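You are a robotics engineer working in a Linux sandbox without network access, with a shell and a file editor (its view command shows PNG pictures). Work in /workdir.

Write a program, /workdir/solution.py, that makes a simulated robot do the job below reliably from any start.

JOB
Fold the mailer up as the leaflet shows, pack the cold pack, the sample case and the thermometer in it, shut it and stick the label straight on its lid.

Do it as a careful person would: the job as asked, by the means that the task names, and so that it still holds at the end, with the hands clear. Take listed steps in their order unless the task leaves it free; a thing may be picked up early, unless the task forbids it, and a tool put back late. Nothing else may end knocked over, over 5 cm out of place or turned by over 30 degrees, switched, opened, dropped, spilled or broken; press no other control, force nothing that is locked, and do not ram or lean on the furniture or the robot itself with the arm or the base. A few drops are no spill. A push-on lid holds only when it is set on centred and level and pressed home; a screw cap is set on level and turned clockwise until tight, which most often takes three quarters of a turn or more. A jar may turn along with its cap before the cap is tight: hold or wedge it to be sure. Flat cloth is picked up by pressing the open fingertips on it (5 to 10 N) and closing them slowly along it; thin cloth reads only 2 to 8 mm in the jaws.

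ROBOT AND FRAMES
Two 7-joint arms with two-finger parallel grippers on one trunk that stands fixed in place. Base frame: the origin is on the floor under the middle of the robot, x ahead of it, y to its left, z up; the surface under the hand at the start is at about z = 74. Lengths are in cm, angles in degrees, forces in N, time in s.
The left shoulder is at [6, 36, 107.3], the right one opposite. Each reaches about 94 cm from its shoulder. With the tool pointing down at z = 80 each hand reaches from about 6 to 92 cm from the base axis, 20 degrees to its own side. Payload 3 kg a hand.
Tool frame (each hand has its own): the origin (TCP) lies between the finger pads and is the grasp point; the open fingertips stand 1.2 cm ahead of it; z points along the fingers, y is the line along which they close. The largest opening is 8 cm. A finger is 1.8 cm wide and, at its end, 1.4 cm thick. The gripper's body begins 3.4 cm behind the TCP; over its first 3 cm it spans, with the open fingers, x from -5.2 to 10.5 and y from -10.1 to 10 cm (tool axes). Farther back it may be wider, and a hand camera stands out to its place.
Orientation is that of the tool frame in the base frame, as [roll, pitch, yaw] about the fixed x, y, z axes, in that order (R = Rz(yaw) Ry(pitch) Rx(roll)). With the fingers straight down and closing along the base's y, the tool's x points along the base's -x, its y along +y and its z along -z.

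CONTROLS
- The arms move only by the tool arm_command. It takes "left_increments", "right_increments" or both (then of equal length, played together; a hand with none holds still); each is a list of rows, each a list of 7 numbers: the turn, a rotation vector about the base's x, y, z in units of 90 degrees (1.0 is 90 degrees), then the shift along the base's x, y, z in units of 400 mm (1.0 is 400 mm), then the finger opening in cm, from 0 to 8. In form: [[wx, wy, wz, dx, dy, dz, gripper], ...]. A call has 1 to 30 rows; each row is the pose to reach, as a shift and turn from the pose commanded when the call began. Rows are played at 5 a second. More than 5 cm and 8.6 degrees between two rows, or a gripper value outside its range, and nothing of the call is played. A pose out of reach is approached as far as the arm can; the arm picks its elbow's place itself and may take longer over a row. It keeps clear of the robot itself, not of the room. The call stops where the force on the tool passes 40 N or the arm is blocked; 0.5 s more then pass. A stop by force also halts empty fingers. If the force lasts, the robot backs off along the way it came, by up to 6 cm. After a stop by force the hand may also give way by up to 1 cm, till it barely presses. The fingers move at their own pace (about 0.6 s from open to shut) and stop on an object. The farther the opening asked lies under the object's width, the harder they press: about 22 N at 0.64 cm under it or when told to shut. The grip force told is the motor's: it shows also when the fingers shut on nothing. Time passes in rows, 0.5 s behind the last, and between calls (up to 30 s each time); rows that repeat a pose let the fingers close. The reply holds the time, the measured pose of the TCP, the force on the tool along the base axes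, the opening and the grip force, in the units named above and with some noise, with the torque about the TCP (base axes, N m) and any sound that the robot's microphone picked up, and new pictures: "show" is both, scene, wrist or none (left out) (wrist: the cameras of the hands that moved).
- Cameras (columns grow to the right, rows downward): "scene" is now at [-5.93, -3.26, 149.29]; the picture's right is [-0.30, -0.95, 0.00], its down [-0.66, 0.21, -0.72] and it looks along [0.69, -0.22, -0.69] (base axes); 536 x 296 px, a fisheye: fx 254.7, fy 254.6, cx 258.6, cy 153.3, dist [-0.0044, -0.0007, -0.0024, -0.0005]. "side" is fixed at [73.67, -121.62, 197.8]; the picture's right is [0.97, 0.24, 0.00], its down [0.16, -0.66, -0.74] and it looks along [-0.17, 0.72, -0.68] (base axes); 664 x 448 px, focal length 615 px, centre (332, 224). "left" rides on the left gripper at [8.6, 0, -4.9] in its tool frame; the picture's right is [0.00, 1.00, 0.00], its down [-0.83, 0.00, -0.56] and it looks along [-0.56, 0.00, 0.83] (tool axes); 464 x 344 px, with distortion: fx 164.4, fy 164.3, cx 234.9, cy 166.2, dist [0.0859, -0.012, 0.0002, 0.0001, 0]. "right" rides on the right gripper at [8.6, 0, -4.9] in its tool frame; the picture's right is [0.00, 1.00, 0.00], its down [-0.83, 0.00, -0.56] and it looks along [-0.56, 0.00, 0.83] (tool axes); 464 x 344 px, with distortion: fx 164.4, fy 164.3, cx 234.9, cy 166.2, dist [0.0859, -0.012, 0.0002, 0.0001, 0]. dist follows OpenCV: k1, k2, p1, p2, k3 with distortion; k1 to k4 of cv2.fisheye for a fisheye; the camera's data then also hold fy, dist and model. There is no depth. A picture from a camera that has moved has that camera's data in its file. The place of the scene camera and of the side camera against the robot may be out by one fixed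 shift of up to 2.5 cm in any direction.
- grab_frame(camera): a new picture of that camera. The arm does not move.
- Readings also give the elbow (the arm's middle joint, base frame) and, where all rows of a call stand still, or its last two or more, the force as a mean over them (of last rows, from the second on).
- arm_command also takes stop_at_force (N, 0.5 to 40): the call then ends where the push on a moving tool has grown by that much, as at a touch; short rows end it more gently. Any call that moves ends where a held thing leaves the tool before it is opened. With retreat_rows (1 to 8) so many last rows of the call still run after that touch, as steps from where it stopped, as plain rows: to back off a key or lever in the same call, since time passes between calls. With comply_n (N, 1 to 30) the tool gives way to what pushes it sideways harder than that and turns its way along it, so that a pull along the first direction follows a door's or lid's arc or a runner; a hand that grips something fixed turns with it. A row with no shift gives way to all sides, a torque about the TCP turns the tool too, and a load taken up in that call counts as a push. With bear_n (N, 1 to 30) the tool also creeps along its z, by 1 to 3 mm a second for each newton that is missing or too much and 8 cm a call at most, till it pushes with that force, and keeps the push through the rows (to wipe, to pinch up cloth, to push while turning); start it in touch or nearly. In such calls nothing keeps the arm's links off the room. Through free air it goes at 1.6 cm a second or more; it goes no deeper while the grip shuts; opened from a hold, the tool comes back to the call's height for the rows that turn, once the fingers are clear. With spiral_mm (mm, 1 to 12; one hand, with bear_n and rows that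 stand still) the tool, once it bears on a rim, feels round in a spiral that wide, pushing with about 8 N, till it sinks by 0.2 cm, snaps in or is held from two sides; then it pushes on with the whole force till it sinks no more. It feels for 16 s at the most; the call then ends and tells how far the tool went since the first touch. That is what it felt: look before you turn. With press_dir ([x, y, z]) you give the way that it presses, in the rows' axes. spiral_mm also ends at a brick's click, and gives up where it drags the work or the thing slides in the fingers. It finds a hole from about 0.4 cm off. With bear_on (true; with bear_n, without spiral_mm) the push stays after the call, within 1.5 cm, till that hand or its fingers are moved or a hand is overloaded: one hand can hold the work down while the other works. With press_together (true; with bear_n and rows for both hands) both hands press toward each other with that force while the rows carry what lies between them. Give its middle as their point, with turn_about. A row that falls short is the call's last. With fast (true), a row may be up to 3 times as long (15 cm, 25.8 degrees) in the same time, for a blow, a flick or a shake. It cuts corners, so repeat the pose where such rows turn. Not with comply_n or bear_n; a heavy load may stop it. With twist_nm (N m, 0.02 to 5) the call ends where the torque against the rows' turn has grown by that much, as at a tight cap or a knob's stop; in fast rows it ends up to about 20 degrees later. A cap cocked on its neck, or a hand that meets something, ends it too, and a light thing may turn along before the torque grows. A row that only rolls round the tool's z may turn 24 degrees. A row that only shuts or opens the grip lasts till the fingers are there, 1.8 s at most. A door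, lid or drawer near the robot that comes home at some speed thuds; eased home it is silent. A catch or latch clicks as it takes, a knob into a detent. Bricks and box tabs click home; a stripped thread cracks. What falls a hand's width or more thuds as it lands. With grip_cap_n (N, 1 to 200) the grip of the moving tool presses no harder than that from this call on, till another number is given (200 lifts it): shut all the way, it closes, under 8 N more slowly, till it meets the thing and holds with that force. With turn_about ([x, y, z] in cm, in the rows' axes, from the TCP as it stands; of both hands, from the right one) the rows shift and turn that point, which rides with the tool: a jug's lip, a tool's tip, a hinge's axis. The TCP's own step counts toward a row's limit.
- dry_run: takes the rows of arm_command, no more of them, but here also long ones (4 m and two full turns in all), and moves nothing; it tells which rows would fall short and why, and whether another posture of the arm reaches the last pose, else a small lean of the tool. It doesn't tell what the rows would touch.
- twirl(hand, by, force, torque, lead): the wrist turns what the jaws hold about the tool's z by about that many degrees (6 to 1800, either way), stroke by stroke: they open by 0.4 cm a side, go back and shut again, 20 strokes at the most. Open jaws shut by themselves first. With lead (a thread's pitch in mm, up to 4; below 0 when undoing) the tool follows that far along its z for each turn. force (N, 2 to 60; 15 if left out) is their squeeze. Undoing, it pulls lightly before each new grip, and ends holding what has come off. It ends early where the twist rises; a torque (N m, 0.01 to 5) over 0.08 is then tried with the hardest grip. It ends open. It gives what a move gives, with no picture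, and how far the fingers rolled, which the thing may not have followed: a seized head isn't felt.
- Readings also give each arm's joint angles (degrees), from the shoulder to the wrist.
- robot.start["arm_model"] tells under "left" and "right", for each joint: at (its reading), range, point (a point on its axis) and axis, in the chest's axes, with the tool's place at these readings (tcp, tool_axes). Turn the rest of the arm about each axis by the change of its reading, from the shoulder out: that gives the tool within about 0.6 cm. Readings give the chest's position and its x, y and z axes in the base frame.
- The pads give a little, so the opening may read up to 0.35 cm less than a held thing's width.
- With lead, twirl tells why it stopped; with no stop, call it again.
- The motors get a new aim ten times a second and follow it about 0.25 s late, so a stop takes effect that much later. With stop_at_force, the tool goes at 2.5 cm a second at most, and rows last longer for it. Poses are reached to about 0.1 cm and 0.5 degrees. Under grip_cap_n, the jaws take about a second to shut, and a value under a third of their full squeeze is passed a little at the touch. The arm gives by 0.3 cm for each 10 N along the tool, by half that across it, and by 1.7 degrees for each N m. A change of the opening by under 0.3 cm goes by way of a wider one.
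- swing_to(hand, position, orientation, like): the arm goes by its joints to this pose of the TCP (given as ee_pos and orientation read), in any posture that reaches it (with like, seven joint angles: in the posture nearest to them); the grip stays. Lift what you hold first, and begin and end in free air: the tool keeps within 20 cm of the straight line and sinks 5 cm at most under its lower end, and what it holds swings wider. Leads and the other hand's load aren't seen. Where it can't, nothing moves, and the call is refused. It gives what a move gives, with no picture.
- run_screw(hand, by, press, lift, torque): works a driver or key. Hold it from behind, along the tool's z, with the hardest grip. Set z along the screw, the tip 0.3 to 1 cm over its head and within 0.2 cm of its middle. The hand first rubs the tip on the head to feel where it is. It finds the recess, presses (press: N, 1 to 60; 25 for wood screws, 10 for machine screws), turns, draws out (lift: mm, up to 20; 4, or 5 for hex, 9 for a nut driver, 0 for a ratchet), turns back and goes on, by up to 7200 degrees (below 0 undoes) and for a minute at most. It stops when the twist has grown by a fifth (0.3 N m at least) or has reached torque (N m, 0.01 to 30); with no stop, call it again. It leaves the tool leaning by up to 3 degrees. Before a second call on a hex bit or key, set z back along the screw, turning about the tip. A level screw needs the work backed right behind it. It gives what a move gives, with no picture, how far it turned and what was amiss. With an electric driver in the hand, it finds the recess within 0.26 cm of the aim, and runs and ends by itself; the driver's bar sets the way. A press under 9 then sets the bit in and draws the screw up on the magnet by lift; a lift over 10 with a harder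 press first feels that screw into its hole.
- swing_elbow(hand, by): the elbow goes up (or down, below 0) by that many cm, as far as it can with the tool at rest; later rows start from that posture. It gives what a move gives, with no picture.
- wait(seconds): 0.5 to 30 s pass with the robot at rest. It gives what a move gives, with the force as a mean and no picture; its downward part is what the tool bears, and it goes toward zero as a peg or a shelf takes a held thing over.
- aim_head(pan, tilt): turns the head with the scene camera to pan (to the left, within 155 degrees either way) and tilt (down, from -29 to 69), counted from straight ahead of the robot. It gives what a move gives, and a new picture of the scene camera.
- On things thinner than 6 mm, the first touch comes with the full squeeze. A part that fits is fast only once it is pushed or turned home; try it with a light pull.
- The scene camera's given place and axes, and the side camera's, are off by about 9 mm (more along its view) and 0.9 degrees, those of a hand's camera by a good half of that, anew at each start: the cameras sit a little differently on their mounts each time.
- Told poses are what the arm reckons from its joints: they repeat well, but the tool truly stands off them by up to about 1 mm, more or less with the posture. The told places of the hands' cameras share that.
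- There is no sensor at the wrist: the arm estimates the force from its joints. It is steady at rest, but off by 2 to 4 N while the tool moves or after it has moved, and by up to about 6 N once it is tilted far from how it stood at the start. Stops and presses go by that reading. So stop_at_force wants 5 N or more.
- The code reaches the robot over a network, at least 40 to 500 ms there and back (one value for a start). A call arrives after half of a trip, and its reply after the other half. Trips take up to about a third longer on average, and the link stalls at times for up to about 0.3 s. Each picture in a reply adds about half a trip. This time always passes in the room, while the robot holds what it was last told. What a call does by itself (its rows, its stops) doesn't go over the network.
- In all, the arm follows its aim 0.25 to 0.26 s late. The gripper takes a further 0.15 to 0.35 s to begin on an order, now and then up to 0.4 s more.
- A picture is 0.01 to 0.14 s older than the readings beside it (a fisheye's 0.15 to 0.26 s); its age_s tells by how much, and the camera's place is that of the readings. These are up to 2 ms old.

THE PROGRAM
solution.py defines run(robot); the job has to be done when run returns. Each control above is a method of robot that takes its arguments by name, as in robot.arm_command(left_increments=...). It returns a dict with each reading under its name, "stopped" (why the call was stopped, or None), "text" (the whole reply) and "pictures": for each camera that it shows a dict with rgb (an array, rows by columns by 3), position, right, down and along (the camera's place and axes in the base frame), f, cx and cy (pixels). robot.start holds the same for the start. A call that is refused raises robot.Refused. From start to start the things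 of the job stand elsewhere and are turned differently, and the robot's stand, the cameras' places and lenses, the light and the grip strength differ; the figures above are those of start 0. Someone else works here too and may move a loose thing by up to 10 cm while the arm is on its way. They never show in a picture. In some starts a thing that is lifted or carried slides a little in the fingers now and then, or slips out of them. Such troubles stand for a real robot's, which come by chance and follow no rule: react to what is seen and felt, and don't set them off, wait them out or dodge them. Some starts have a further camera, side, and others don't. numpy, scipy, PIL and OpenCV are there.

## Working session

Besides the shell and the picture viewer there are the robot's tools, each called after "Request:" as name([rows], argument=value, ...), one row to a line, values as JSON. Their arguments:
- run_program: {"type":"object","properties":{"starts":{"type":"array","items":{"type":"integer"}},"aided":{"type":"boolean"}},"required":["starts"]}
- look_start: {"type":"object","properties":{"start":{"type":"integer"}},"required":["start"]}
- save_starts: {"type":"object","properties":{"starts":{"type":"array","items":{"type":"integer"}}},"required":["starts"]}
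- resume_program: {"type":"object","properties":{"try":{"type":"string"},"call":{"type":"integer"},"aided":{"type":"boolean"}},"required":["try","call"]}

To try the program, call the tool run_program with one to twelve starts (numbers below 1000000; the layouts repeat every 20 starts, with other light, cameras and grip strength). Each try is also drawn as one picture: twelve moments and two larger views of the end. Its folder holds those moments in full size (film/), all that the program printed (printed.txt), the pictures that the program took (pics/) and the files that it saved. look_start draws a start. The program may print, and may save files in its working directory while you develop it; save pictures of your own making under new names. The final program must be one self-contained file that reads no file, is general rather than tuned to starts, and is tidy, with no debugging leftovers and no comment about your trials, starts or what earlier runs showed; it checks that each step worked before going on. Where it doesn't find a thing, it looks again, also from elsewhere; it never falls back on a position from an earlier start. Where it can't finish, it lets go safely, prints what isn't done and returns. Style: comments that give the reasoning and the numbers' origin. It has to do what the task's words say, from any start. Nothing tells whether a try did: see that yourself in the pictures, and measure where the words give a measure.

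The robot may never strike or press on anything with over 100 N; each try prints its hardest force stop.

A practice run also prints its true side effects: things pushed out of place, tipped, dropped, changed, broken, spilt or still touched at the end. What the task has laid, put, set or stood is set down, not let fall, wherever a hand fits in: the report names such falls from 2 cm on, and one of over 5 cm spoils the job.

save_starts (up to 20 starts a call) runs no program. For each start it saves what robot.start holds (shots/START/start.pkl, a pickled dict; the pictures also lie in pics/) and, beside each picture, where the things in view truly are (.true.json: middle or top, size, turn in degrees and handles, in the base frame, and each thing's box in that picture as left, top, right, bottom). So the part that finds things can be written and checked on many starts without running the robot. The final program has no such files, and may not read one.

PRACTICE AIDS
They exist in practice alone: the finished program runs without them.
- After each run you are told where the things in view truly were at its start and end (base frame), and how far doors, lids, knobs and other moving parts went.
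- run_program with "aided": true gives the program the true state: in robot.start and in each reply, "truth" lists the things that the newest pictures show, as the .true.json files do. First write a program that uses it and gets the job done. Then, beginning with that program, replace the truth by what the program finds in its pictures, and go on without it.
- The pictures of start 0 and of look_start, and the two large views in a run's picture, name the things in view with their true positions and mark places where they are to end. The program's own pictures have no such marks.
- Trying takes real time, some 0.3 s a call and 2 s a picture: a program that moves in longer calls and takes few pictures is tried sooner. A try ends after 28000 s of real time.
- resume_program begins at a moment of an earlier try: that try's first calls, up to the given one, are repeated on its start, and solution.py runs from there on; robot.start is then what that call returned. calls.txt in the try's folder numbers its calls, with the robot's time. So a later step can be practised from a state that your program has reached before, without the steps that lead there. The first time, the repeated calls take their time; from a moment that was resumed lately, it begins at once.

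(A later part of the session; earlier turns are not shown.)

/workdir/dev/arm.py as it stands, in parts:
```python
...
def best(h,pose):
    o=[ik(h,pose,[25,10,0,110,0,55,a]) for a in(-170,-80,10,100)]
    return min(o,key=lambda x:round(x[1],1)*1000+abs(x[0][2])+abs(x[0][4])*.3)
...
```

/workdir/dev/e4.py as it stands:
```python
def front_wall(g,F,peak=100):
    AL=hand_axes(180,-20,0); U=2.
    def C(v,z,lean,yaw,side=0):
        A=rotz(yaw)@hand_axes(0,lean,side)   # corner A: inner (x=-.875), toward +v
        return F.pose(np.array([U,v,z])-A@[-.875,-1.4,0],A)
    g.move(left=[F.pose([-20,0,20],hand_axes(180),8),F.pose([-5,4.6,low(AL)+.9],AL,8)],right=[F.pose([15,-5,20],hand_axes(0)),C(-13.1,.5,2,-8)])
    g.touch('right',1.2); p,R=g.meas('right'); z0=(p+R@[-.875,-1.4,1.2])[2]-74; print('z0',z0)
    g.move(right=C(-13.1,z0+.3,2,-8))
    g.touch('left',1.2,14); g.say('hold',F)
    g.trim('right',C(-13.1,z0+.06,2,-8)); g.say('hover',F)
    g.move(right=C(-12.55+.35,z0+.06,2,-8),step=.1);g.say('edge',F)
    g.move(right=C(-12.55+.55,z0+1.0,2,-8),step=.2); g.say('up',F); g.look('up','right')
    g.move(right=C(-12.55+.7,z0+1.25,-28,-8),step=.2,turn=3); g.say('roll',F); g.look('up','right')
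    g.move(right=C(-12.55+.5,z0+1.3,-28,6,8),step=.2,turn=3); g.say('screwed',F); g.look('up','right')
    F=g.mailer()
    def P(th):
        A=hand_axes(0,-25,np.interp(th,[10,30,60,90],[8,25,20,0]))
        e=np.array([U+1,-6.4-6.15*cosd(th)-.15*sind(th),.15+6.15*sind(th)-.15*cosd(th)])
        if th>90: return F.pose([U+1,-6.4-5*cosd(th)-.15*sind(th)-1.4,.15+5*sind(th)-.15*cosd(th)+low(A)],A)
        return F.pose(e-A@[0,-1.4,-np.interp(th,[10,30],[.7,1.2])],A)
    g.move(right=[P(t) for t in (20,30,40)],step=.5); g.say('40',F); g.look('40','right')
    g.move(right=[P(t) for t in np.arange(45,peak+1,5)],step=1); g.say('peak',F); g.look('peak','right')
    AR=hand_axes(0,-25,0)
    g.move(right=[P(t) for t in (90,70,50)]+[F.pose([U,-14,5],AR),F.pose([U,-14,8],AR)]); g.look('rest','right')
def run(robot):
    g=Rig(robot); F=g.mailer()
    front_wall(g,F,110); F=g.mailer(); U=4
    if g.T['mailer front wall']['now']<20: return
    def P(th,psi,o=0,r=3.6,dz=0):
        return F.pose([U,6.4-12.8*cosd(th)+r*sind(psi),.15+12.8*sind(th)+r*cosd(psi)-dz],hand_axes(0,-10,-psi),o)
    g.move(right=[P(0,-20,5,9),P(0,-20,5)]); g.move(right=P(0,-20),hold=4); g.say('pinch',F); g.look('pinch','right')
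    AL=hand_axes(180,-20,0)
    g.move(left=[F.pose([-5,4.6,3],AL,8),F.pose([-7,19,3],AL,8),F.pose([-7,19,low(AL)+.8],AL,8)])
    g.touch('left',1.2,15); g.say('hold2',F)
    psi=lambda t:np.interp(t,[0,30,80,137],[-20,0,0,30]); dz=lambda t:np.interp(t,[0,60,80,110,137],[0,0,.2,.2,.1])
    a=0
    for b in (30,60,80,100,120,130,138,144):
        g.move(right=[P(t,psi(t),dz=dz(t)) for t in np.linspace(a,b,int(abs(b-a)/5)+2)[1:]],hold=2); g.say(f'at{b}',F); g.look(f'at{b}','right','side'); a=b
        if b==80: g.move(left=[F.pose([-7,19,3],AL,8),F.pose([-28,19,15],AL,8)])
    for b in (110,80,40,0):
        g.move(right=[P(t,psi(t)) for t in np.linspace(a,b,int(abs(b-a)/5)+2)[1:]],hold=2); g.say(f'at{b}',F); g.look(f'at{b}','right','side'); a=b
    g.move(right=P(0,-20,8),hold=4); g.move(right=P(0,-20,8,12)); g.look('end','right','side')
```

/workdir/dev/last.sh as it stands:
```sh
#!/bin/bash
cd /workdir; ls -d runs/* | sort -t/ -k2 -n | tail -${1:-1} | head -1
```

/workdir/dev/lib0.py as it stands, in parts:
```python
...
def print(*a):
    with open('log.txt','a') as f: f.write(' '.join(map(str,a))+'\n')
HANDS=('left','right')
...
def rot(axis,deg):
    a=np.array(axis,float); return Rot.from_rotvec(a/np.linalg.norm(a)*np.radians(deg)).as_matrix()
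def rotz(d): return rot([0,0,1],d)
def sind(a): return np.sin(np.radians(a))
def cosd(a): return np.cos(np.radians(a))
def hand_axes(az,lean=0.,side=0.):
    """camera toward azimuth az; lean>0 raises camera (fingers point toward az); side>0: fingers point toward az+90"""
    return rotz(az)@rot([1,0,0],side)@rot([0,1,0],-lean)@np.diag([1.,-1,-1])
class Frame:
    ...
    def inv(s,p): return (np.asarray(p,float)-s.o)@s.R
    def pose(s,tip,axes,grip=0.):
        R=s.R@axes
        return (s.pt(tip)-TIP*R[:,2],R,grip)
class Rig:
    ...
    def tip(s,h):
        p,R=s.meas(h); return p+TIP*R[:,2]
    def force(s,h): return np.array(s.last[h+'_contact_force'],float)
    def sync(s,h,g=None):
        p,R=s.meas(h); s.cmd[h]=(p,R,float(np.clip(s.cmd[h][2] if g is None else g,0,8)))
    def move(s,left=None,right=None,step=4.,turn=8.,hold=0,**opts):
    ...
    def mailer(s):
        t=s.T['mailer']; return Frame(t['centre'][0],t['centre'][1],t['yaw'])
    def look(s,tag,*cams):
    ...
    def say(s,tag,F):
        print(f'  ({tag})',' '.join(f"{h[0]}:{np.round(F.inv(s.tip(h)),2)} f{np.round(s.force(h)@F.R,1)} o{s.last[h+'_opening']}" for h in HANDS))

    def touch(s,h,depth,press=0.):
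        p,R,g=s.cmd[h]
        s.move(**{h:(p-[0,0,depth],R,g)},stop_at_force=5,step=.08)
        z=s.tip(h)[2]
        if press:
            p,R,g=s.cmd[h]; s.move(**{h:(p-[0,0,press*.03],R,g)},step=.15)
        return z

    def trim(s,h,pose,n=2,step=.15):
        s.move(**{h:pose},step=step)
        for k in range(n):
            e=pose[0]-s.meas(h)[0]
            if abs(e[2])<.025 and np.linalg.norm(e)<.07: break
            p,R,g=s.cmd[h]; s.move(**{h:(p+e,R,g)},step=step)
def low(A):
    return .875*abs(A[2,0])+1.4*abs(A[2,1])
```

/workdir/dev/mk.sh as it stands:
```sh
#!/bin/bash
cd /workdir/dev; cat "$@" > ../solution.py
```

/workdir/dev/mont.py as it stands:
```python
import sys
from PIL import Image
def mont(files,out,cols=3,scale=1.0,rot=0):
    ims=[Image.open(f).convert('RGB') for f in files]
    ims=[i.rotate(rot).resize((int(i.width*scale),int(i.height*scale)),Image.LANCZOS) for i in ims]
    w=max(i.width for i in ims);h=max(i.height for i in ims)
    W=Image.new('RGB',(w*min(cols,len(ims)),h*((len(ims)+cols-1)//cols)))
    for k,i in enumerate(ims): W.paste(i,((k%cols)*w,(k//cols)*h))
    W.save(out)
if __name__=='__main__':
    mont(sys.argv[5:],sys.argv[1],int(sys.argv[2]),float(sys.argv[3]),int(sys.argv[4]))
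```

Request:
run_program(starts=[18], aided=true)

```text
start 18: the program ran to its end; ended at 49 s after 29 calls; force stops 0; side effects: send box is still touched; picture: runs/022_start18/film.png
truly, at the start (base frame, cm): mailer middle [39.9, 3.3, 74.1], turned -88.0 degrees; cold pack middle [38.3, 47.2, 74.9], turned 113.0 degrees; mailer inside top [40.3, 3.3, 74.3], turned -88.0 degrees; sample case middle [56.4, 30.2, 75.0], turned 134.0 degrees; thermometer middle [36.6, 33.5, 74.8], turned 62.0 degrees; label middle [60.3, -27.2, 81.5], turned -114.0 degrees; mailer leaflet middle [83.6, -1.7, 87.3], turned -92.0 degrees; mailer right lid wing middle [59.4, -7.4, 74.1], turned to 0.0 degrees (shut 90.0, open 0.0); mailer tuck flap middle [67.8, 4.5, 74.1], turned to -0.0 degrees (shut 90.0, open 0.0); mailer lid middle [58.8, 4.1, 74.1], turned to 0.0 degrees (shut 90.0, open 0.0); mailer right back ear middle [49.8, -9.1, 74.1], turned to 0.0 degrees (shut 90.0, open 0.0); mailer back wall middle [49.5, 3.7, 74.1], turned to -0.0 degrees (shut 90.0, open 0.0); mailer left lid wing middle [58.5, 15.6, 74.1], turned to 0.0 degrees (shut 90.0, open 0.0); label feeder middle [63.5, -28.6, 77.7], turned -114.0 degrees; mailer left inner wall middle [39.0, 23.7, 74.1], turned to 0.0 degrees (shut 90.0, open 0.0); mailer right outer wall middle [40.5, -10.2, 74.1], turned to 0.0 degrees (shut 90.0, open 0.0)
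truly, at the end (base frame, cm): mailer middle [40.5, 3.2, 74.1], turned -85.0 degrees; cold pack middle [38.3, 47.2, 74.9], turned 113.0 degrees; mailer inside top [40.9, 3.2, 74.3], turned -85.0 degrees; sample case middle [56.4, 30.2, 75.0], turned 134.0 degrees; thermometer middle [36.6, 33.5, 74.8], turned 62.0 degrees; label middle [60.3, -27.2, 81.5], turned -114.0 degrees; mailer front wall middle [31.0, 2.4, 74.2], turned to -0.0 degrees (shut 90.0, open 0.0); mailer back wall middle [50.0, 4.0, 74.2], turned to 0.0 degrees (shut 90.0, open 0.0); mailer left outer wall middle [39.3, 16.6, 74.2], turned to 0.1 degrees (shut 90.0, open 0.0); mailer left back ear middle [48.8, 16.8, 74.2], turned to 0.0 degrees (shut 90.0, open 0.0); mailer right front ear middle [32.2, -10.5, 74.2], turned to 0.0 degrees (shut 90.0, open 0.0); mailer left wall top middle [39.0, 20.1, 74.2], turned to -0.0 degrees (shut 90.0, open 0.0); mailer right outer wall middle [41.6, -10.3, 74.2], turned to 0.0 degrees (shut 90.0, open 0.0); mailer left front ear middle [30.0, 15.2, 74.2], turned to 0.0 degrees (shut 90.0, open 0.0); mailer left inner wall middle [38.7, 23.5, 74.2], turned to -0.0 degrees (shut 90.0, open 0.0); mailer lid middle [59.3, 4.8, 74.2], turned to -0.0 degrees (shut 90.0, open 0.0)
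truly, parts that move: mailer right lid wing turns from 90 (shut) to 0 (open) degrees: 0 at the start, 0 to 0 on the way, 0 at the end; mailer tuck flap turns from 90 (shut) to 0 (open) degrees: -0 at the start, -0 to -0 on the way, -0 at the end; mailer lid turns from 90 (shut) to 0 (open) degrees: 0 at the start, 0 to 0 on the way, -0 at the end; mailer right back ear turns from 90 (shut) to 0 (open) degrees: 0 at the start, 0 to 0 on the way, 0 at the end; mailer back wall turns from 90 (shut) to 0 (open) degrees: -0 at the start, -0 to 0.2 on the way, 0 at the end; mailer left lid wing turns from 90 (shut) to 0 (open) degrees: 0 at the start, 0 to 0 on the way, 0 at the end; mailer left inner wall turns from 90 (shut) to 0 (open) degrees: 0 at the start, 0 to 0 on the way, -0 at the end; mailer right outer wall turns from 90 (shut) to 0 (open) degrees: 0 at the start, 0 to 0.2 on the way, 0 at the end
```

```bash
cd /workdir; cat $(dev/last.sh)/log.txt | cut -c1-250
```

```text
z0 0.07916714466529129
  (hold) l:[-4.99  2.95  0.67] f[-0.9 -6.  21.4] o0.0 r:[ 2.96 -9.04  0.58] f[0.1 1.7 0.3] o7.99
  (hover) l:[-4.98  2.95  0.67] f[-1.4 -6.4 21.6] o0.0 r:[ 3.   -9.01  0.32] f[-0.5  1.7  0.6] o7.99
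  (edge1.5) l:[-4.97  3.    0.7 ] f[ 0.1 -4.5 19.5] o0.0 r:[ 3.01 -9.1   0.37] f[-0.4 -1.  -0.3] o6.77
1.0
  (0.7) l:[-4.97  3.01  0.7 ] f[-0.1 -4.9 20.3] o0.0 r:[ 3.02 -8.95  1.05] f[-0.7  0.3 -0.2] o6.05
[stroke] t=21.3 M [40.1, 3.3, 74.1] -87.0 0 
[rest] t=22.7 M [40.1, 3.3, 74.1] -87.0 0 
  (hover) l:[-4.92  2.9   0.7 ] f[-0.7 -4.3 20.2] o0.0 r:[ 3.   -9.03  0.28] f[-0.6  1.1  1.1] o7.99
  (edge2.5) l:[-4.92  2.93  0.7 ] f[-0.4 -3.1 19.9] o0.0 r:[ 3.04 -9.06  0.29] f[-0.  -2.1  0.5] o7.17
1.9
  (0.7) l:[-4.92  2.99  0.69] f[-0.1 -2.4 19.9] o0.0 r:[ 3.05 -8.92  0.96] f[-0.2  1.2  0.3] o5.37
[stroke] t=33.2 M [40.3, 3.2, 74.1] -86.0 0 FW=1.3
[rest] t=34.6 M [40.3, 3.2, 74.1] -86.0 0 FW=1.3
  (hover) l:[-4.98  2.88  0.69] f[ 0.5 -1.7 19.6] o0.0 r:[ 3.01 -9.03  0.37] f[-0.6  2.   0.5] o7.99
  (edge3.5) l:[-4.98  2.9   0.69] f[ 0.8 -1.4 18.6] o0.0 r:[ 3.08 -9.24  0.23] f[ 2.2 -3.1  1.5] o6.83
2.2
  (0.7) l:[-4.98  2.92  0.69] f[ 1.  -0.7 18.7] o0.0 r:[ 3.11 -9.18  0.9 ] f[ 1.5 -3.4 -1.8] o6.83
[stroke] t=44.6 M [40.4, 3.2, 74.2] -85.0 0 FW=6.3
  (1.5) l:[-4.97  2.97  0.7 ] f[ 1.3 -0.8 18.8] o0.0 r:[ 3.   -8.8   1.79] f[-0.4  1.2 -0.4] o6.09
[stroke] t=47.5 M [40.5, 3.2, 74.1] -85.0 0 
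[rest] t=48.8 M [40.5, 3.2, 74.1] -85.0 0 
```

```bash
cd /workdir; python3 dev/mont.py /tmp/a.png 2 1.15 0 shots/7/pics/000_side.png shots/3/pics/000_side.png shots/7/pics/000_scene.png shots/3/pics/000_scene.png
```

```text
(no output)
```

View /tmp/a.png

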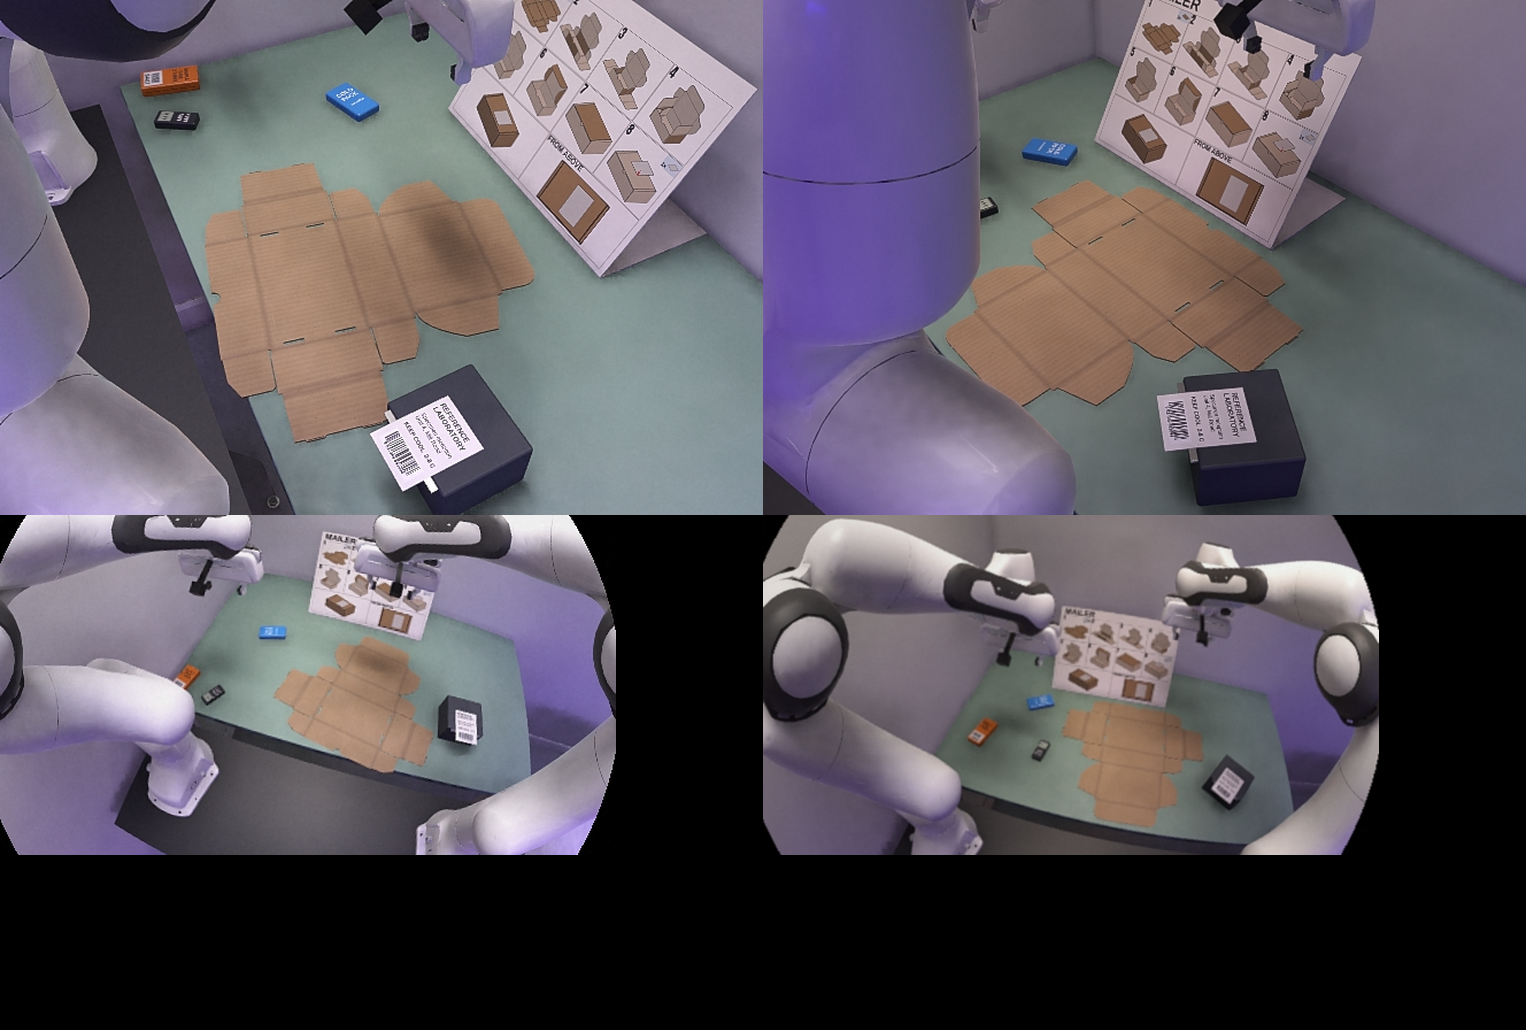

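```bash
cd /workdir/dev
python3 - <<'E'
s=open('e4.py').read()
i=s.index('def run')
s='''def front_wall(g,F,peak=100):
    AL=hand_axes(180,-12,22); AR=hand_axes(0,-25,0); U=3.
    g.move(left=[F.pose([-20,0,20],hand_axes(180)),F.pose([-5,3,low(AL)+.9],AL)],right=[F.pose([15,-5,20],hand_axes(0)),F.pose([U,-14.4,low(AR)+.6],AR)])
    z0=g.touch('right',1.2)-74; print('z0',z0,low(AR))
    g.move(right=F.pose([U,-14.4,z0+.3],AR))
    g.touch('left',1.5,30); g.say('hold',F)
    def P(th,D):
        if th<=90:
            v=-6.4-6.15*cosd(th)-.15*sind(th)+D*np.interp(th,[0,25,60],[1,1.2,0]); z=z0+.04+6.15*sind(th)-1.2*th/90
        else:
            r=5.0; v=-6.4-r*cosd(th)-.15*sind(th); z=.15+r*sind(th)-.15*cosd(th)+low(AR)
        return F.pose([U,v-1.4,z],AR)
    for k in range(3):
        D=.8 if k==0 else .5
        g.trim('right',F.pose([U,-14.4,z0+.04],AR))
        g.move(right=P(0,D),step=.1);g.say('edge',F)
        g.move(right=[P(t,D) for t in np.arange(5,36,5)],step=1); g.look('stroke','right'); F=g.mailer()
        if g.T['mailer front wall']['now']>20: break
        g.move(right=[F.pose([U,-14.6,3.5],AR),F.pose([U,-14.4,z0+.4],AR)])
    g.move(right=[P(t,D) for t in np.arange(40,peak+1,5)],step=1)
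    g.move(right=[P(t,0) for t in (90,70,50)]+[F.pose([U,-14,5],AR),F.pose([U,-14,8],AR)]); g.look('rest','right')
def probe(g,F):
    for lean,side,o in [(0,0,0),(0,6,0),(0,12,0),(0,20,0),(0,20,8),(0,30,8),(0,38,8),(15,0,0),(-30,0,0),(-12,22,0)]:
        A=hand_axes(0,lean,side); z=low(A)+o/2*abs(A[2,1])
        g.move(right=[F.pose([22,14,4.5],A,o),F.pose([22,14,z+.25],A,o)])
        print('probe',lean,side,o,round(g.touch('right',1.5)-74-o/2*abs(A[2,1]),2),round(low(A),2))
        p,R,o=g.cmd['right']; g.move(right=(p+[0,0,2],R,o))
'''+s[i:].replace("    front_wall(g,F,110)","    g.move(right=F.pose([22,14,20],hand_axes(0))); probe(g,F)\n    front_wall(g,F,110)").replace("[-20,0,0,30]","[-20,0,0,25]")
s=s.replace("    AL=hand_axes(180,-20,0)\n    g.move(left=[F.pose([-5,4.6,3],AL,8),F.pose([-7,19,3],AL,8),F.pose([-7,19,low(AL)+.8],AL,8)])","    AL=hand_axes(180,-20,15)\n    g.move(left=[F.pose([-5,3,3],AL),F.pose([-5,19,3],AL),F.pose([-5,19,low(AL)+.6],AL)])").replace("F.pose([-7,19,3],AL,8),F.pose([-28,19,15],AL,8)","F.pose([-5,19,3],AL),F.pose([-28,19,15],AL)")
open('e4.py','w').write(s)
E
./mk.sh lib0.py e4.py
```

```text
(no output)
```

Request:
run_program(starts=[14], aided=true)

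```text
start 14: the program ran to its end; ended at 147 s after 105 calls; force stops 0; side effects: none; picture: runs/023_start14/film.png
truly, at the start (base frame, cm): mailer middle [47.9, 1.3, 74.1], turned -91.0 degrees; cold pack middle [53.4, 35.4, 74.9], turned -168.0 degrees; mailer inside top [48.3, 1.3, 74.3], turned -91.0 degrees; sample case middle [60.3, 22.5, 75.0], turned -105.0 degrees; thermometer middle [62.5, 43.3, 74.8], turned 110.0 degrees; label middle [47.3, -37.3, 81.5], turned -74.0 degrees; mailer left inner wall middle [48.4, 21.7, 74.1], turned to 0.0 degrees (shut 90.0, open 0.0); mailer right back ear middle [57.0, -11.8, 74.1], turned to 0.0 degrees (shut 90.0, open 0.0); mailer left wall top middle [48.3, 18.3, 74.1], turned to 0.0 degrees (shut 90.0, open 0.0); mailer right outer wall middle [47.5, -12.2, 74.1], turned to 0.0 degrees (shut 90.0, open 0.0); mailer right wall top middle [47.4, -15.7, 74.1], turned to 0.0 degrees (shut 90.0, open 0.0); mailer right lid wing middle [66.7, -10.7, 74.1], turned to 0.0 degrees (shut 90.0, open 0.0); mailer right inner wall middle [47.4, -19.1, 74.1], turned to 0.0 degrees (shut 90.0, open 0.0); mailer back wall middle [57.4, 1.1, 74.1], turned to -0.0 degrees (shut 90.0, open 0.0); mailer left outer wall middle [48.2, 14.8, 74.1], turned to 0.0 degrees (shut 90.0, open 0.0); mailer lid middle [66.8, 0.8, 74.1], turned to -0.0 degrees (shut 90.0, open 0.0)
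truly, at the end (base frame, cm): mailer middle [50.5, 1.3, 74.1], turned -86.0 degrees; cold pack middle [53.4, 35.4, 74.9], turned -168.0 degrees; mailer inside top [50.9, 1.3, 74.3], turned -86.0 degrees; sample case middle [61.4, 22.7, 75.0], turned -104.0 degrees; thermometer middle [62.5, 43.3, 74.8], turned 110.0 degrees; label middle [47.3, -37.3, 81.5], turned -74.0 degrees; mailer front wall middle [41.2, 0.6, 75.1], turned to 18.1 degrees (shut 90.0, open 0.0); mailer right front ear middle [42.2, -12.2, 75.1], turned to 0.2 degrees (shut 90.0, open 0.0); mailer left lid wing middle [61.3, 13.6, 85.7], turned to 0.1 degrees (shut 90.0, open 0.0); mailer right outer wall middle [51.5, -12.2, 74.2], turned to 0.2 degrees (shut 90.0, open 0.0); mailer left front ear middle [40.4, 13.5, 75.1], turned to 0.0 degrees (shut 90.0, open 0.0); mailer right wall top middle [51.7, -15.7, 74.2], turned to -0.0 degrees (shut 90.0, open 0.0); mailer back wall middle [58.2, 1.8, 77.0], turned to 65.7 degrees (shut 90.0, open 0.0); mailer left back ear middle [57.2, 14.6, 76.9], turned to 0.0 degrees (shut 90.0, open 0.0); mailer right back ear middle [59.0, -11.0, 76.9], turned to 0.3 degrees (shut 90.0, open 0.0); mailer right inner wall middle [52.0, -19.1, 74.2], turned to -0.0 degrees (shut 90.0, open 0.0)
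truly, parts that move: mailer left inner wall turns from 90 (shut) to 0 (open) degrees: 0 at the start, 0 to 0 on the way, -0 at the end; mailer right back ear turns from 90 (shut) to 0 (open) degrees: 0 at the start, 0 to 0.3 on the way, 0.3 at the end; mailer left wall top turns from 90 (shut) to 0 (open) degrees: 0 at the start, 0 to 0 on the way, -0 at the end; mailer right outer wall turns from 90 (shut) to 0 (open) degrees: 0 at the start, -2.4 to 0.4 on the way, 0.2 at the end; mailer right wall top turns from 90 (shut) to 0 (open) degrees: 0 at the start, 0 to 0 on the way, -0 at the end; mailer right lid wing turns from 90 (shut) to 0 (open) degrees: 0 at the start, 0 to 0.1 on the way, 0.1 at the end; mailer right inner wall turns from 90 (shut) to 0 (open) degrees: 0 at the start, 0 to 0 on the way, -0 at the end; mailer back wall turns from 90 (shut) to 0 (open) degrees: -0 at the start, -0 to 138.3 on the way, 65.7 at the end
```

```bash
cd /workdir; cat $(dev/last.sh)/log.txt | cut -c1-250
```

```text
probe 0 0 0 0.07 0.0
probe 0 6 0 0.2 0.15
probe 0 12 0 0.33 0.29
probe 0 20 0 0.5 0.48
probe 0 20 8 0.52 0.48
probe 0 30 8 0.77 0.7
probe 0 38 8 0.92 0.86
probe 15 0 0 0.29 0.23
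probe -30 0 0 0.49 0.44
probe -12 22 0 0.72 0.69
z0 0.42243231201844367 0.36979097902311203
  (hold) l:[-4.99  3.02  0.71] f[-3.9 -5.7 20.3] o0.0 r:[  3.04 -14.45   0.72] f[-1.1  0.1  1.4] o0.0
  (edge) l:[-5.02  3.3   0.73] f[-2.1  2.3 16.7] o0.0 r:[  3.14 -13.5    0.47] f[ 3.3 -9.   2.3] o0.0
[stroke] t=67.7 M [48.7, 1.3, 74.6] -90.0 4 BW=4.0 FW=14.8 LOW=0.7
  (edge) l:[-5.02  2.8   0.71] f[-1.5  6.5 14.9] o0.0 r:[  3.13 -13.86   0.5 ] f[  2.2 -11.8   3.7] o0.0
[stroke] t=77.2 M [49.0, 1.3, 74.4] -88.0 2 BW=2.5 FW=19.9
  (edge) l:[-4.96  2.69  0.72] f[-5.3  6.6 14.7] o0.0 r:[  3.2  -13.83   0.46] f[  3.8 -11.4   2.1] o0.0
[stroke] t=86.7 M [49.1, 1.2, 74.2] -87.0 0 FW=32.5
[rest] t=92.5 M [49.1, 1.1, 74.1] -87.0 0 FW=52.0
  (pinch) l:[-5.06  2.6   0.73] f[-2.8  5.  16.5] o0.0 r:[ 3.97 -7.63  3.64] f[-2.1 -1.5 -1. ] o0.26
[pinch] t=97.4 M [49.1, 1.1, 74.1] -87.0 0 FW=69.9
  (hold2) l:[-5.01 18.99  0.81] f[-1.8 -2.5  7.5] o0.0 r:[ 3.96 -7.63  3.66] f[-1.3 -1.1 -0.4] o0.26
  (at30) l:[-5.01 19.15  0.84] f[-0.6 -0.5  7.9] o0.0 r:[ 4.05 -4.88 10.13] f[ 1.4 -5.3  1.9] o0.26
[at30] t=106.1 M [50.0, 1.1, 77.9] -87.0 23 BW=10.7 FW=68.8 L=12.0
  (at60) l:[-5.09 19.3   0.87] f[-2.   3.1  6.5] o0.0 r:[ 4.15 -0.15 14.93] f[ 2.2 -5.3  3.7] o0.26
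[at60] t=109.3 M [52.4, 1.1, 79.9] -87.0 55 BW=51.0 FW=37.0 L=4.4
  (at80) l:[-5.09 19.29  0.87] f[-2.1  4.4  7.8] o0.0 r:[ 4.14  4.14 16.36] f[ 0.8 -3.7  4.2] o0.26
[at80] t=112.0 M [54.5, 1.3, 80.4] -87.0 77 BW=76.7 FW=15.1
  (at100) l:[-27.96  19.04  14.91] f[-2.3  0.5 -0.6] o0.0 r:[ 4.02  9.21 16.53] f[-1.8 -1.5 10.1] o0.26
[at100] t=117.9 M [56.9, 1.5, 80.5] -87.0 96 BW=96.2 FW=4.2
  (at120) l:[-27.97  19.04  14.91] f[-1.2  1.5  0. ] o0.0 r:[ 4.01 14.11 15.11] f[-1.5  3.1 11.2] o0.26
[at120] t=120.7 M [59.1, 1.6, 79.9] -87.0 117 BW=116.6 FW=-8.6
  (at130) l:[-27.96  19.04  14.91] f[-0.9  0.8 -1.2] o0.0 r:[ 4.07 16.15 13.45] f[0.6 1.3 5.5] o0.26
[at130] t=123.1 M [59.7, 1.6, 79.1] -87.0 130 BW=129.5 FW=-17.3
  (at138) l:[-27.97  19.04  14.91] f[-1.9  2.1  1.7] o0.0 r:[ 4.06 17.56 12.23] f[-1.5  1.2  6.6] o0.26
[at138] t=125.3 M [60.2, 1.6, 78.6] -87.0 138 BW=136.4 FW=-21.8 L=1.5 ROW=-1.0
  (at144) l:[-27.97  19.03  14.91] f[-2.1  1.8  1.5] o0.0 r:[ 4.09 18.53 11.64] f[-0.   3.5 14.5] o0.26
[at144] t=127.5 M [60.7, 1.6, 78.6] -87.0 145 BW=138.3 FW=-28.8 L=6.4 ROW=-2.4
  (at110) l:[-27.96  19.04  14.9 ] f[-1.5  2.2  0.1] o0.0 r:[ 4.   11.6  15.74] f[-0.8  0.8  2.4] o0.26
[at110] t=130.7 M [57.5, 1.5, 80.1] -87.0 111 BW=111.1 FW=-7.5 ROW=-1.0
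  (at80) l:[-27.96  19.03  14.91] f[-2.3  0.4 -0.1] o0.0 r:[ 4.03  4.18 16.54] f[ 1.6 -0.1  6.6] o0.26
[at80] t=133.8 M [54.2, 1.3, 80.5] -87.0 82 BW=81.7 FW=8.5 ROW=-0.8
  (at40) l:[-27.95  19.03  14.92] f[-1.1  1.3  0.5] o0.0 r:[ 4.04 -3.38 12.  ] f[-0.7 -0.2  1.8] o0.26
[at40] t=137.4 M [50.7, 1.1, 78.2] -87.0 39 BW=63.1 FW=50.4
  (at0) l:[-27.96  19.02  14.92] f[-1.7  0.5  0.7] o0.0 r:[ 3.98 -7.58  3.64] f[-1.4 -0.1  3.8] o0.26
[at0] t=141.1 M [49.3, 1.1, 74.1] -87.0 0 BW=63.6 FW=68.5
[end] t=146.3 M [50.5, 1.3, 74.1] -86.0 0 BW=65.7 FW=18.1
```

```bash
cd /workdir/dev
tail -8 ../runs/023_start14/calls.txt
cat > e9.py <<'E'
def run(robot):
    g=Rig(robot); g.look('start','right','side'); F=g.mailer()
    AL=hand_axes(-90,0,18); AR=hand_axes(0,-20,0); U=5.
    def P(th,r=5.,side=0):
        A=hand_axes(0,-20,side)
        if th<=90:
            e=np.array([U,-6.4-6.15*cosd(th)-.15*sind(th),.15+6.15*sind(th)-.15*cosd(th)])
            return F.pose(e-A@[0,-1.4,-1],A)
        return F.pose([U,-6.4-r*cosd(th)-.15*sind(th)-1.4,.15+r*sind(th)-.15*cosd(th)+low(A)],A)
    g.move(left=[F.pose([-20,2,15],AL),F.pose([-5,2,12],AL),F.pose([-5,2,low(AL)+.7],AL)],right=[F.pose([U,-15,10],AR),F.pose([U,-14.3,.9],AR)])
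    g.touch('left',1.2,12); g.say('hold',F)
    a=20
    for b in (100,120,135,142):
        g.move(right=[P(t) for t in np.linspace(a,b,12)],step=1); g.say(b,F); g.look('peak','right'); F=g.mailer()
        a=b-80
        g.move(right=[P(t) for t in np.linspace(b,a,8)]); g.look('rest','right')
    g.look('end','side')
E
./mk.sh lib0.py e9.py
```

```text
98 137.9 s grab_frame
99 141.1 s arm_command
100 141.3 s grab_frame
101 141.6 s grab_frame
102 144.9 s arm_command
103 146.3 s arm_command
104 146.6 s grab_frame
105 146.9 s grab_frame
```

Request:
resume_program(try="023_start14", call=105, aided=true)

```text
start 14: the program ran to its end; ended at 173 s after 22 calls; force stops 0; side effects: send box is still touched; picture: runs/024_start14/film.png
truly, at the start (base frame, cm): mailer middle [47.9, 1.3, 74.1], turned -91.0 degrees; cold pack middle [53.4, 35.4, 74.9], turned -168.0 degrees; mailer inside top [48.3, 1.3, 74.3], turned -91.0 degrees; sample case middle [60.3, 22.5, 75.0], turned -105.0 degrees; thermometer middle [62.5, 43.3, 74.8], turned 110.0 degrees; label middle [47.3, -37.3, 81.5], turned -74.0 degrees; mailer left inner wall middle [48.4, 21.7, 74.1], turned to 0.0 degrees (shut 90.0, open 0.0); mailer right back ear middle [57.0, -11.8, 74.1], turned to 0.0 degrees (shut 90.0, open 0.0); mailer left wall top middle [48.3, 18.3, 74.1], turned to 0.0 degrees (shut 90.0, open 0.0); mailer right outer wall middle [47.5, -12.2, 74.1], turned to 0.0 degrees (shut 90.0, open 0.0); mailer right wall top middle [47.4, -15.7, 74.1], turned to 0.0 degrees (shut 90.0, open 0.0); mailer right lid wing middle [66.7, -10.7, 74.1], turned to 0.0 degrees (shut 90.0, open 0.0); mailer right inner wall middle [47.4, -19.1, 74.1], turned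 to 0.0 degrees (shut 90.0, open 0.0); mailer back wall middle [57.4, 1.1, 74.1], turned to -0.0 degrees (shut 90.0, open 0.0); mailer left outer wall middle [48.2, 14.8, 74.1], turned to 0.0 degrees (shut 90.0, open 0.0); mailer lid middle [66.8, 0.8, 74.1], turned to -0.0 degrees (shut 90.0, open 0.0)
truly, at the end (base frame, cm): mailer middle [52.9, 2.0, 74.1], turned -75.0 degrees; cold pack middle [53.4, 35.4, 74.9], turned -168.0 degrees; mailer inside top [53.2, 2.1, 74.3], turned -75.0 degrees; sample case middle [61.4, 22.7, 75.0], turned -104.0 degrees; thermometer middle [62.5, 43.3, 74.8], turned 110.0 degrees; label middle [47.3, -37.3, 81.5], turned -74.0 degrees; mailer front wall middle [43.9, -0.4, 75.3], turned to 21.9 degrees (shut 90.0, open 0.0); mailer left outer wall middle [49.4, 15.0, 74.2], turned to 0.1 degrees (shut 90.0, open 0.0); mailer back wall middle [60.2, 3.9, 77.1], turned to 67.4 degrees (shut 90.0, open 0.0); mailer right front ear middle [47.3, -12.8, 75.3], turned to 0.2 degrees (shut 90.0, open 0.0); mailer left back ear middle [56.9, 16.3, 76.9], turned to 0.0 degrees (shut 90.0, open 0.0); mailer left wall top middle [48.5, 18.4, 74.2], turned to -0.0 degrees (shut 90.0, open 0.0); mailer left front ear middle [40.7, 12.0, 75.3], turned to 0.0 degrees (shut 90.0, open 0.0); mailer right outer wall middle [56.3, -11.1, 74.2], turned to 0.0 degrees (shut 90.0, open 0.0); mailer lid middle [63.7, 4.8, 85.7], turned to -0.1 degrees (shut 90.0, open 0.0); mailer left inner wall middle [47.6, 21.7, 74.2], turned to -0.0 degrees (shut 90.0, open 0.0)
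truly, parts that move: mailer left inner wall turns from 90 (shut) to 0 (open) degrees: 0 at the start, 0 to 0 on the way, -0 at the end; mailer right back ear turns from 90 (shut) to 0 (open) degrees: 0 at the start, 0 to 0.3 on the way, 0.3 at the end; mailer left wall top turns from 90 (shut) to 0 (open) degrees: 0 at the start, 0 to 0 on the way, -0 at the end; mailer right outer wall turns from 90 (shut) to 0 (open) degrees: 0 at the start, -2.4 to 0.4 on the way, 0 at the end; mailer right wall top turns from 90 (shut) to 0 (open) degrees: 0 at the start, 0 to 0 on the way, -0 at the end; mailer right lid wing turns from 90 (shut) to 0 (open) degrees: 0 at the start, 0 to 0.1 on the way, 0.1 at the end; mailer right inner wall turns from 90 (shut) to 0 (open) degrees: 0 at the start, 0 to 0 on the way, -0 at the end; mailer back wall turns from 90 (shut) to 0 (open) degrees: -0 at the start, -0 to 138.3 on the way, 67.4 at the end
```

```bash
cd /workdir; cat $(dev/last.sh)/log.txt | cut -c1-250
```

```text
[start] t=146.9 M [50.5, 1.3, 74.1] -86.0 0 BW=65.7 FW=18.1
  (hold) l:[-5.2   2.02  0.68] f[-1.  -0.7  7.3] o0.0 r:[  4.95 -14.25   0.92] f[-1.3  0.7  0.6] o0.0
  (100) l:[-5.29  2.32  0.73] f[-4.2  4.7  6.8] o0.0 r:[ 5.17 -7.17  5.46] f[ 2.8 -4.9  1.6] o0.0
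[peak] t=160.5 M [52.2, 1.7, 74.1] -79.0 0 BW=66.9 FW=74.6
   TEXT ['right hand out of reach, approached as far as the arm can: row 1 (row 1: joint 6, 7 at its end (1 is at the shoulder); short by 1.6 cm and 5.0 degrees)']
   RESYNC right 6.45 None
[rest] t=161.8 M [52.9, 2.0, 74.2] -75.0 0 BW=67.4 FW=72.1
   TEXT ['right hand out of reach, approached as far as the arm can: row 13 (row 13: joint 6, 7 at its end (1 is at the shoulder); short by 1.0 cm and 0.0 degrees)']
   RESYNC right 4.95 None
  (120) l:[-4.87  1.08  0.69] f[-2.6  1.7  7.1] o0.0 r:[  4.53 -10.35   4.72] f[-0.6 -1.1  0.2] o0.0
[peak] t=165.4 M [52.9, 2.0, 74.1] -75.0 0 BW=67.4 FW=25.1
   TEXT ['right hand out of reach, approached as far as the arm can: row 1 (row 1: joint 6, 7 at its end (1 is at the shoulder); short by 2.8 cm and 2.0 degrees)']
   RESYNC right 2.23 None
[rest] t=166.7 M [52.9, 2.0, 74.1] -75.0 0 BW=67.4 FW=25.1
   TEXT ['right hand out of reach, approached as far as the arm can: row 4 (row 4: joint 6, 7 at its end (1 is at the shoulder); short by 1.1 cm and 1.0 degrees)']
   RESYNC right 8.44 None
  (135) l:[-4.67  0.64  0.68] f[-1.3  2.7  7.1] o0.0 r:[  4.6  -12.72   3.01] f[0.3 0.  0.6] o0.0
[peak] t=168.5 M [52.9, 2.0, 74.1] -75.0 0 BW=67.4 FW=22.2
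   TEXT ['right hand out of reach, approached as far as the arm can: row 1 (row 1: joint 6, 7 at its end (1 is at the shoulder); short by 2.1 cm and 1.0 degrees)']
   RESYNC right 1.27 None
[rest] t=169.8 M [52.9, 2.0, 74.1] -75.0 0 BW=67.4 FW=21.9
   TEXT ['right hand out of reach, approached as far as the arm can: row 1 (row 1: joint 6, 7 at its end (1 is at the shoulder); short by 0.4 cm and 1.0 degrees)']
   RESYNC right 8.07 None
  (142) l:[-4.66  0.63  0.68] f[-1.8  2.3  8. ] o0.0 r:[  4.61 -11.98   3.27] f[-0.5  0.2  0.3] o0.0
[peak] t=171.1 M [52.9, 2.0, 74.1] -75.0 0 BW=67.4 FW=21.9
   TEXT ['right hand out of reach, approached as far as the arm can: row 1 (row 1: joint 6, 7 at its end (1 is at the shoulder); short by 2.0 cm and 1.0 degrees)']
   RESYNC right 1.41 None
[rest] t=172.3 M [52.9, 2.0, 74.1] -75.0 0 BW=67.4 FW=21.9
[end] t=172.3 M [52.9, 2.0, 74.1] -75.0 0 BW=67.4 FW=21.9
```

```bash
cd /workdir/dev
cat >> lib0.py <<'E'
def axes(az,toward=0.,tilt=0.):
    """camera toward az; the body leans toward azimuth `toward` by `tilt`"""
    return rot([-sind(toward),cosd(toward),0],tilt)@rotz(az)@np.diag([1.,-1,-1])
def E(a): return np.array([cosd(a),sind(a)])
def swing(s,h,pose):
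    p,R,g=pose; sg=1 if h=='left' else -1
    q1=np.degrees(np.arctan2(36-sg*p[1],p[0]-6))
    cam=np.degrees(np.arctan2(sg*R[1,0],R[0,0]))
    q7=(q1+cam-180+225)%360-225
    s.last=s.robot.swing_to(hand=h,position=[float(x) for x in p],orientation=[float(x) for x in Rot.from_matrix(R).as_euler('xyz',degrees=True)],like=[q1,20,0,120,0,35,q7])
    s.cmd[h]=(p,R,s.cmd[h][2])
    if s.last['stopped']: print('  SWING stopped',s.last['stopped']); s.sync(h)
Rig.swing=swing
def say(s,tag,F,hands=HANDS):
    f=lambda a,n:','.join(f'{x:.{n}f}' for x in a)
    print(f'  ({tag})',' '.join(f"{h[0]}:{f(F.inv(s.tip(h)),2)} f{f(s.force(h)@F.R,0)} o{s.last[h+'_opening']} q{f(np.array(s.last[h+'_joint angles'])[[2,4,5,6]],0)}" for h in hands))
Rig.say=say
E
cat > ops.py <<'E'
OTHER={'left':'right','right':'left'}
def ang(g,n): return g.T['mailer '+n]['now']
def hold(g,F,h,u,v,A,N=18,top=12):
    g.move(**{h:[F.pose([u,v,top],A),F.pose([u,v,low(A)+.7],A)]})
    g.touch(h,1.5,N*1.15)
def rise(g,h,z,grip=None):
    p,R,o=g.cmd[h]; g.move(**{h:(np.r_[p[:2],max(p[2],74+z)],R,o if grip is None else grip)})
def fw_push(F,th,U,A,h=1.1):
    r=6.15-h
    if th<=90:
        return F.pose([U,-6.4-6.15*cosd(th)-.15*sind(th)-1.4,max(.15+6.15*sind(th)-.15*cosd(th)-h,.12)+low(A)],A)
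    return F.pose([U,-6.4-r*cosd(th)-.15*sind(th)-1.4,.15+r*sind(th)-.15*cosd(th)+low(A)],A)
def front_wall(g,F,peak=95):
    AL=axes(-90,180,12); AR=axes(0); U=4.
    g.swing('left',F.pose([-16,3,16],AL)); g.swing('right',F.pose([12,-12,16],AR))
    g.move(right=F.pose([U,-14.4,.6],AR))
    z0=g.touch('right',1.2)-74
    g.move(right=F.pose([U,-14.4,z0+.3],AR))
    hold(g,F,'left',-8.5,2,AL); g.say('hold',F)
    for k in range(3):
        g.trim('right',F.pose([U,-14.4,z0+.04],AR))
        P=lambda th:F.pose([U,-6.4-6.15*cosd(th)-1.4+.4+th*.006,z0+.04+6.1*sind(th)],AR)
        g.move(right=P(0),step=.1);g.say('edge',F)
        for t in (10,20,30,40):
            g.move(right=[P(t-5),P(t)],step=.3); g.say(t,F); g.look('stroke','right')
            if ang(g,'front wall')<t-8: break
        F=g.mailer()
        g.move(right=[P(a) for a in range(t,9,-10)]+[F.pose([U,-14.6,1],AR),F.pose([U,-14.4,z0+.4],AR)]); g.look('rest','right')
        if ang(g,'front wall')>4: break
    g.move(right=F.pose([U,-14.4,.15],AR))
    g.move(right=[fw_push(F,t,U,AR) for t in np.arange(10,peak+1,5)],step=.6); g.say('peak',F); g.look('peak','right')
    g.move(right=[fw_push(F,t,U,AR) for t in (85,70,55,40)]+[F.pose([U,-14,4],AR),F.pose([U,-14,8],AR)]); g.look('rest','right')
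def back_wall(g,F):
    U=4
    def P(th,psi,o=0,r=3.6,dz=0):
        return F.pose([U,6.4-12.8*cosd(th)+r*sind(psi),.15+12.8*sind(th)+r*cosd(psi)-dz],axes(0,90,psi),o)
    g.move(right=[P(0,-15,8,9),P(0,-15,8)]); g.move(right=P(0,-15),hold=4); g.say('pinch',F); g.look('pinch','right')
    AL=axes(-90,180,12); rise(g,'left',4); hold(g,F,'left',-8,24,AL,14,3)
    psi=lambda t:np.interp(t,[0,30,80,137],[-15,0,0,25]); dz=lambda t:np.interp(t,[0,60,80,110,137],[0,0,.1,.1,.1])
    def go(a,b,k=1): g.move(right=[P(t,psi(t),dz=k*dz(t)) for t in np.linspace(a,b,int(abs(b-a)/5)+2)[1:]]); g.say(b,F); g.look(f'at{b}','right')
    go(0,80); rise(g,'left',5); g.move(left=F.pose([-28,19,15],AL))
    go(80,140); go(140,0,0)
    g.move(right=P(0,-15,8),hold=4); g.move(right=P(0,-15,8,12)); g.look('end','right','side')
def overfold(g,F):
    AL=axes(-90,180,15); AR=axes(0,0,10); U=5.5
    g.move(right=[F.pose([U,-14.6,10],AR),F.pose([U,-14.6,.6],AR)])
    hold(g,F,'left',-6,2.5,AL); g.say('hold',F)
    g.move(right=[fw_push(F,t,U,AR) for t in np.arange(15,146,5)],step=.6); g.say('peak',F); g.look('peak','right'); F=g.mailer()
    g.move(right=[fw_push(F,t,U,AR) for t in np.arange(135,54,-10)]); rise(g,'right',13); rise(g,'left',13); g.look('rest','right')
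def grip_front(g,F,h,th=90):
    s=1 if h=='right' else -1
    A=rot([1,0,0],90-th)@axes(90-90*s,90-90*s,12)
    P=lambda r,o:F.pose([6.5*s,-6.4-r*cosd(th),.15+r*sind(th)],A,o)
    g.move(**{h:[P(12,5),P(4,5)]}); g.move(**{h:P(4,0)},hold=3); g.move(**{h:P(3.8,0)},step=.1)
def ear(g,F,h,f,wall,peak=150):
    s=1 if h=='right' else -1    # f=+1 back ear
    A=axes(90-135*s,90-135*s,25 if f>0 else 10)
    up=np.array([0,f*cosd(wall),sind(wall)]); inn=np.array([0,-f*sind(wall),cosd(wall)]); out=np.array([s,0,0.])
    pts=np.array([(x,y,-z) for x in(-.875,.875) for y in(-1.4,1.4) for z in(0,1.9)])@A.T
    def P(t,back=0,dz=0):
        n=inn*cosd(t)-out*sind(t); d=out*cosd(t)+inn*sind(t)
        return F.pose(np.array([10*s,6.4*f,.15+dz])+up*3.3+d*4.3-n*((pts@n).max()+.15+back),A)
    g.move(**{h:[P(0,.7,7),P(0,.7)]} if f<0 else {h:[F.pose([21*s,0,12],A),F.pose([21*s,11,4],A),P(0,.7)]})
    g.move(**{h:[P(t) for t in np.arange(0,peak+1,10)]},step=.8); g.say('ear',F); g.look('peak',h)
    g.move(**{h:[P(t) for t in np.arange(peak-10,59,-15)]}); rise(g,h,12); g.look('rest',h)
E
cat > e10.py <<'E'
def run(robot):
    g=Rig(robot)
    front_wall(g,g.mailer())
    if ang(g,'front wall')<20: return
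    back_wall(g,g.mailer())
    overfold(g,g.mailer())
    grip_front(g,g.mailer(),'left',80); g.look('grip','right')
    ear(g,g.mailer(),'right',-1,80)
    ear(g,g.mailer(),'right',1,66)
    g.look('end','side')
E
./mk.sh lib0.py ops.py e10.py
```

```text
(no output)
```

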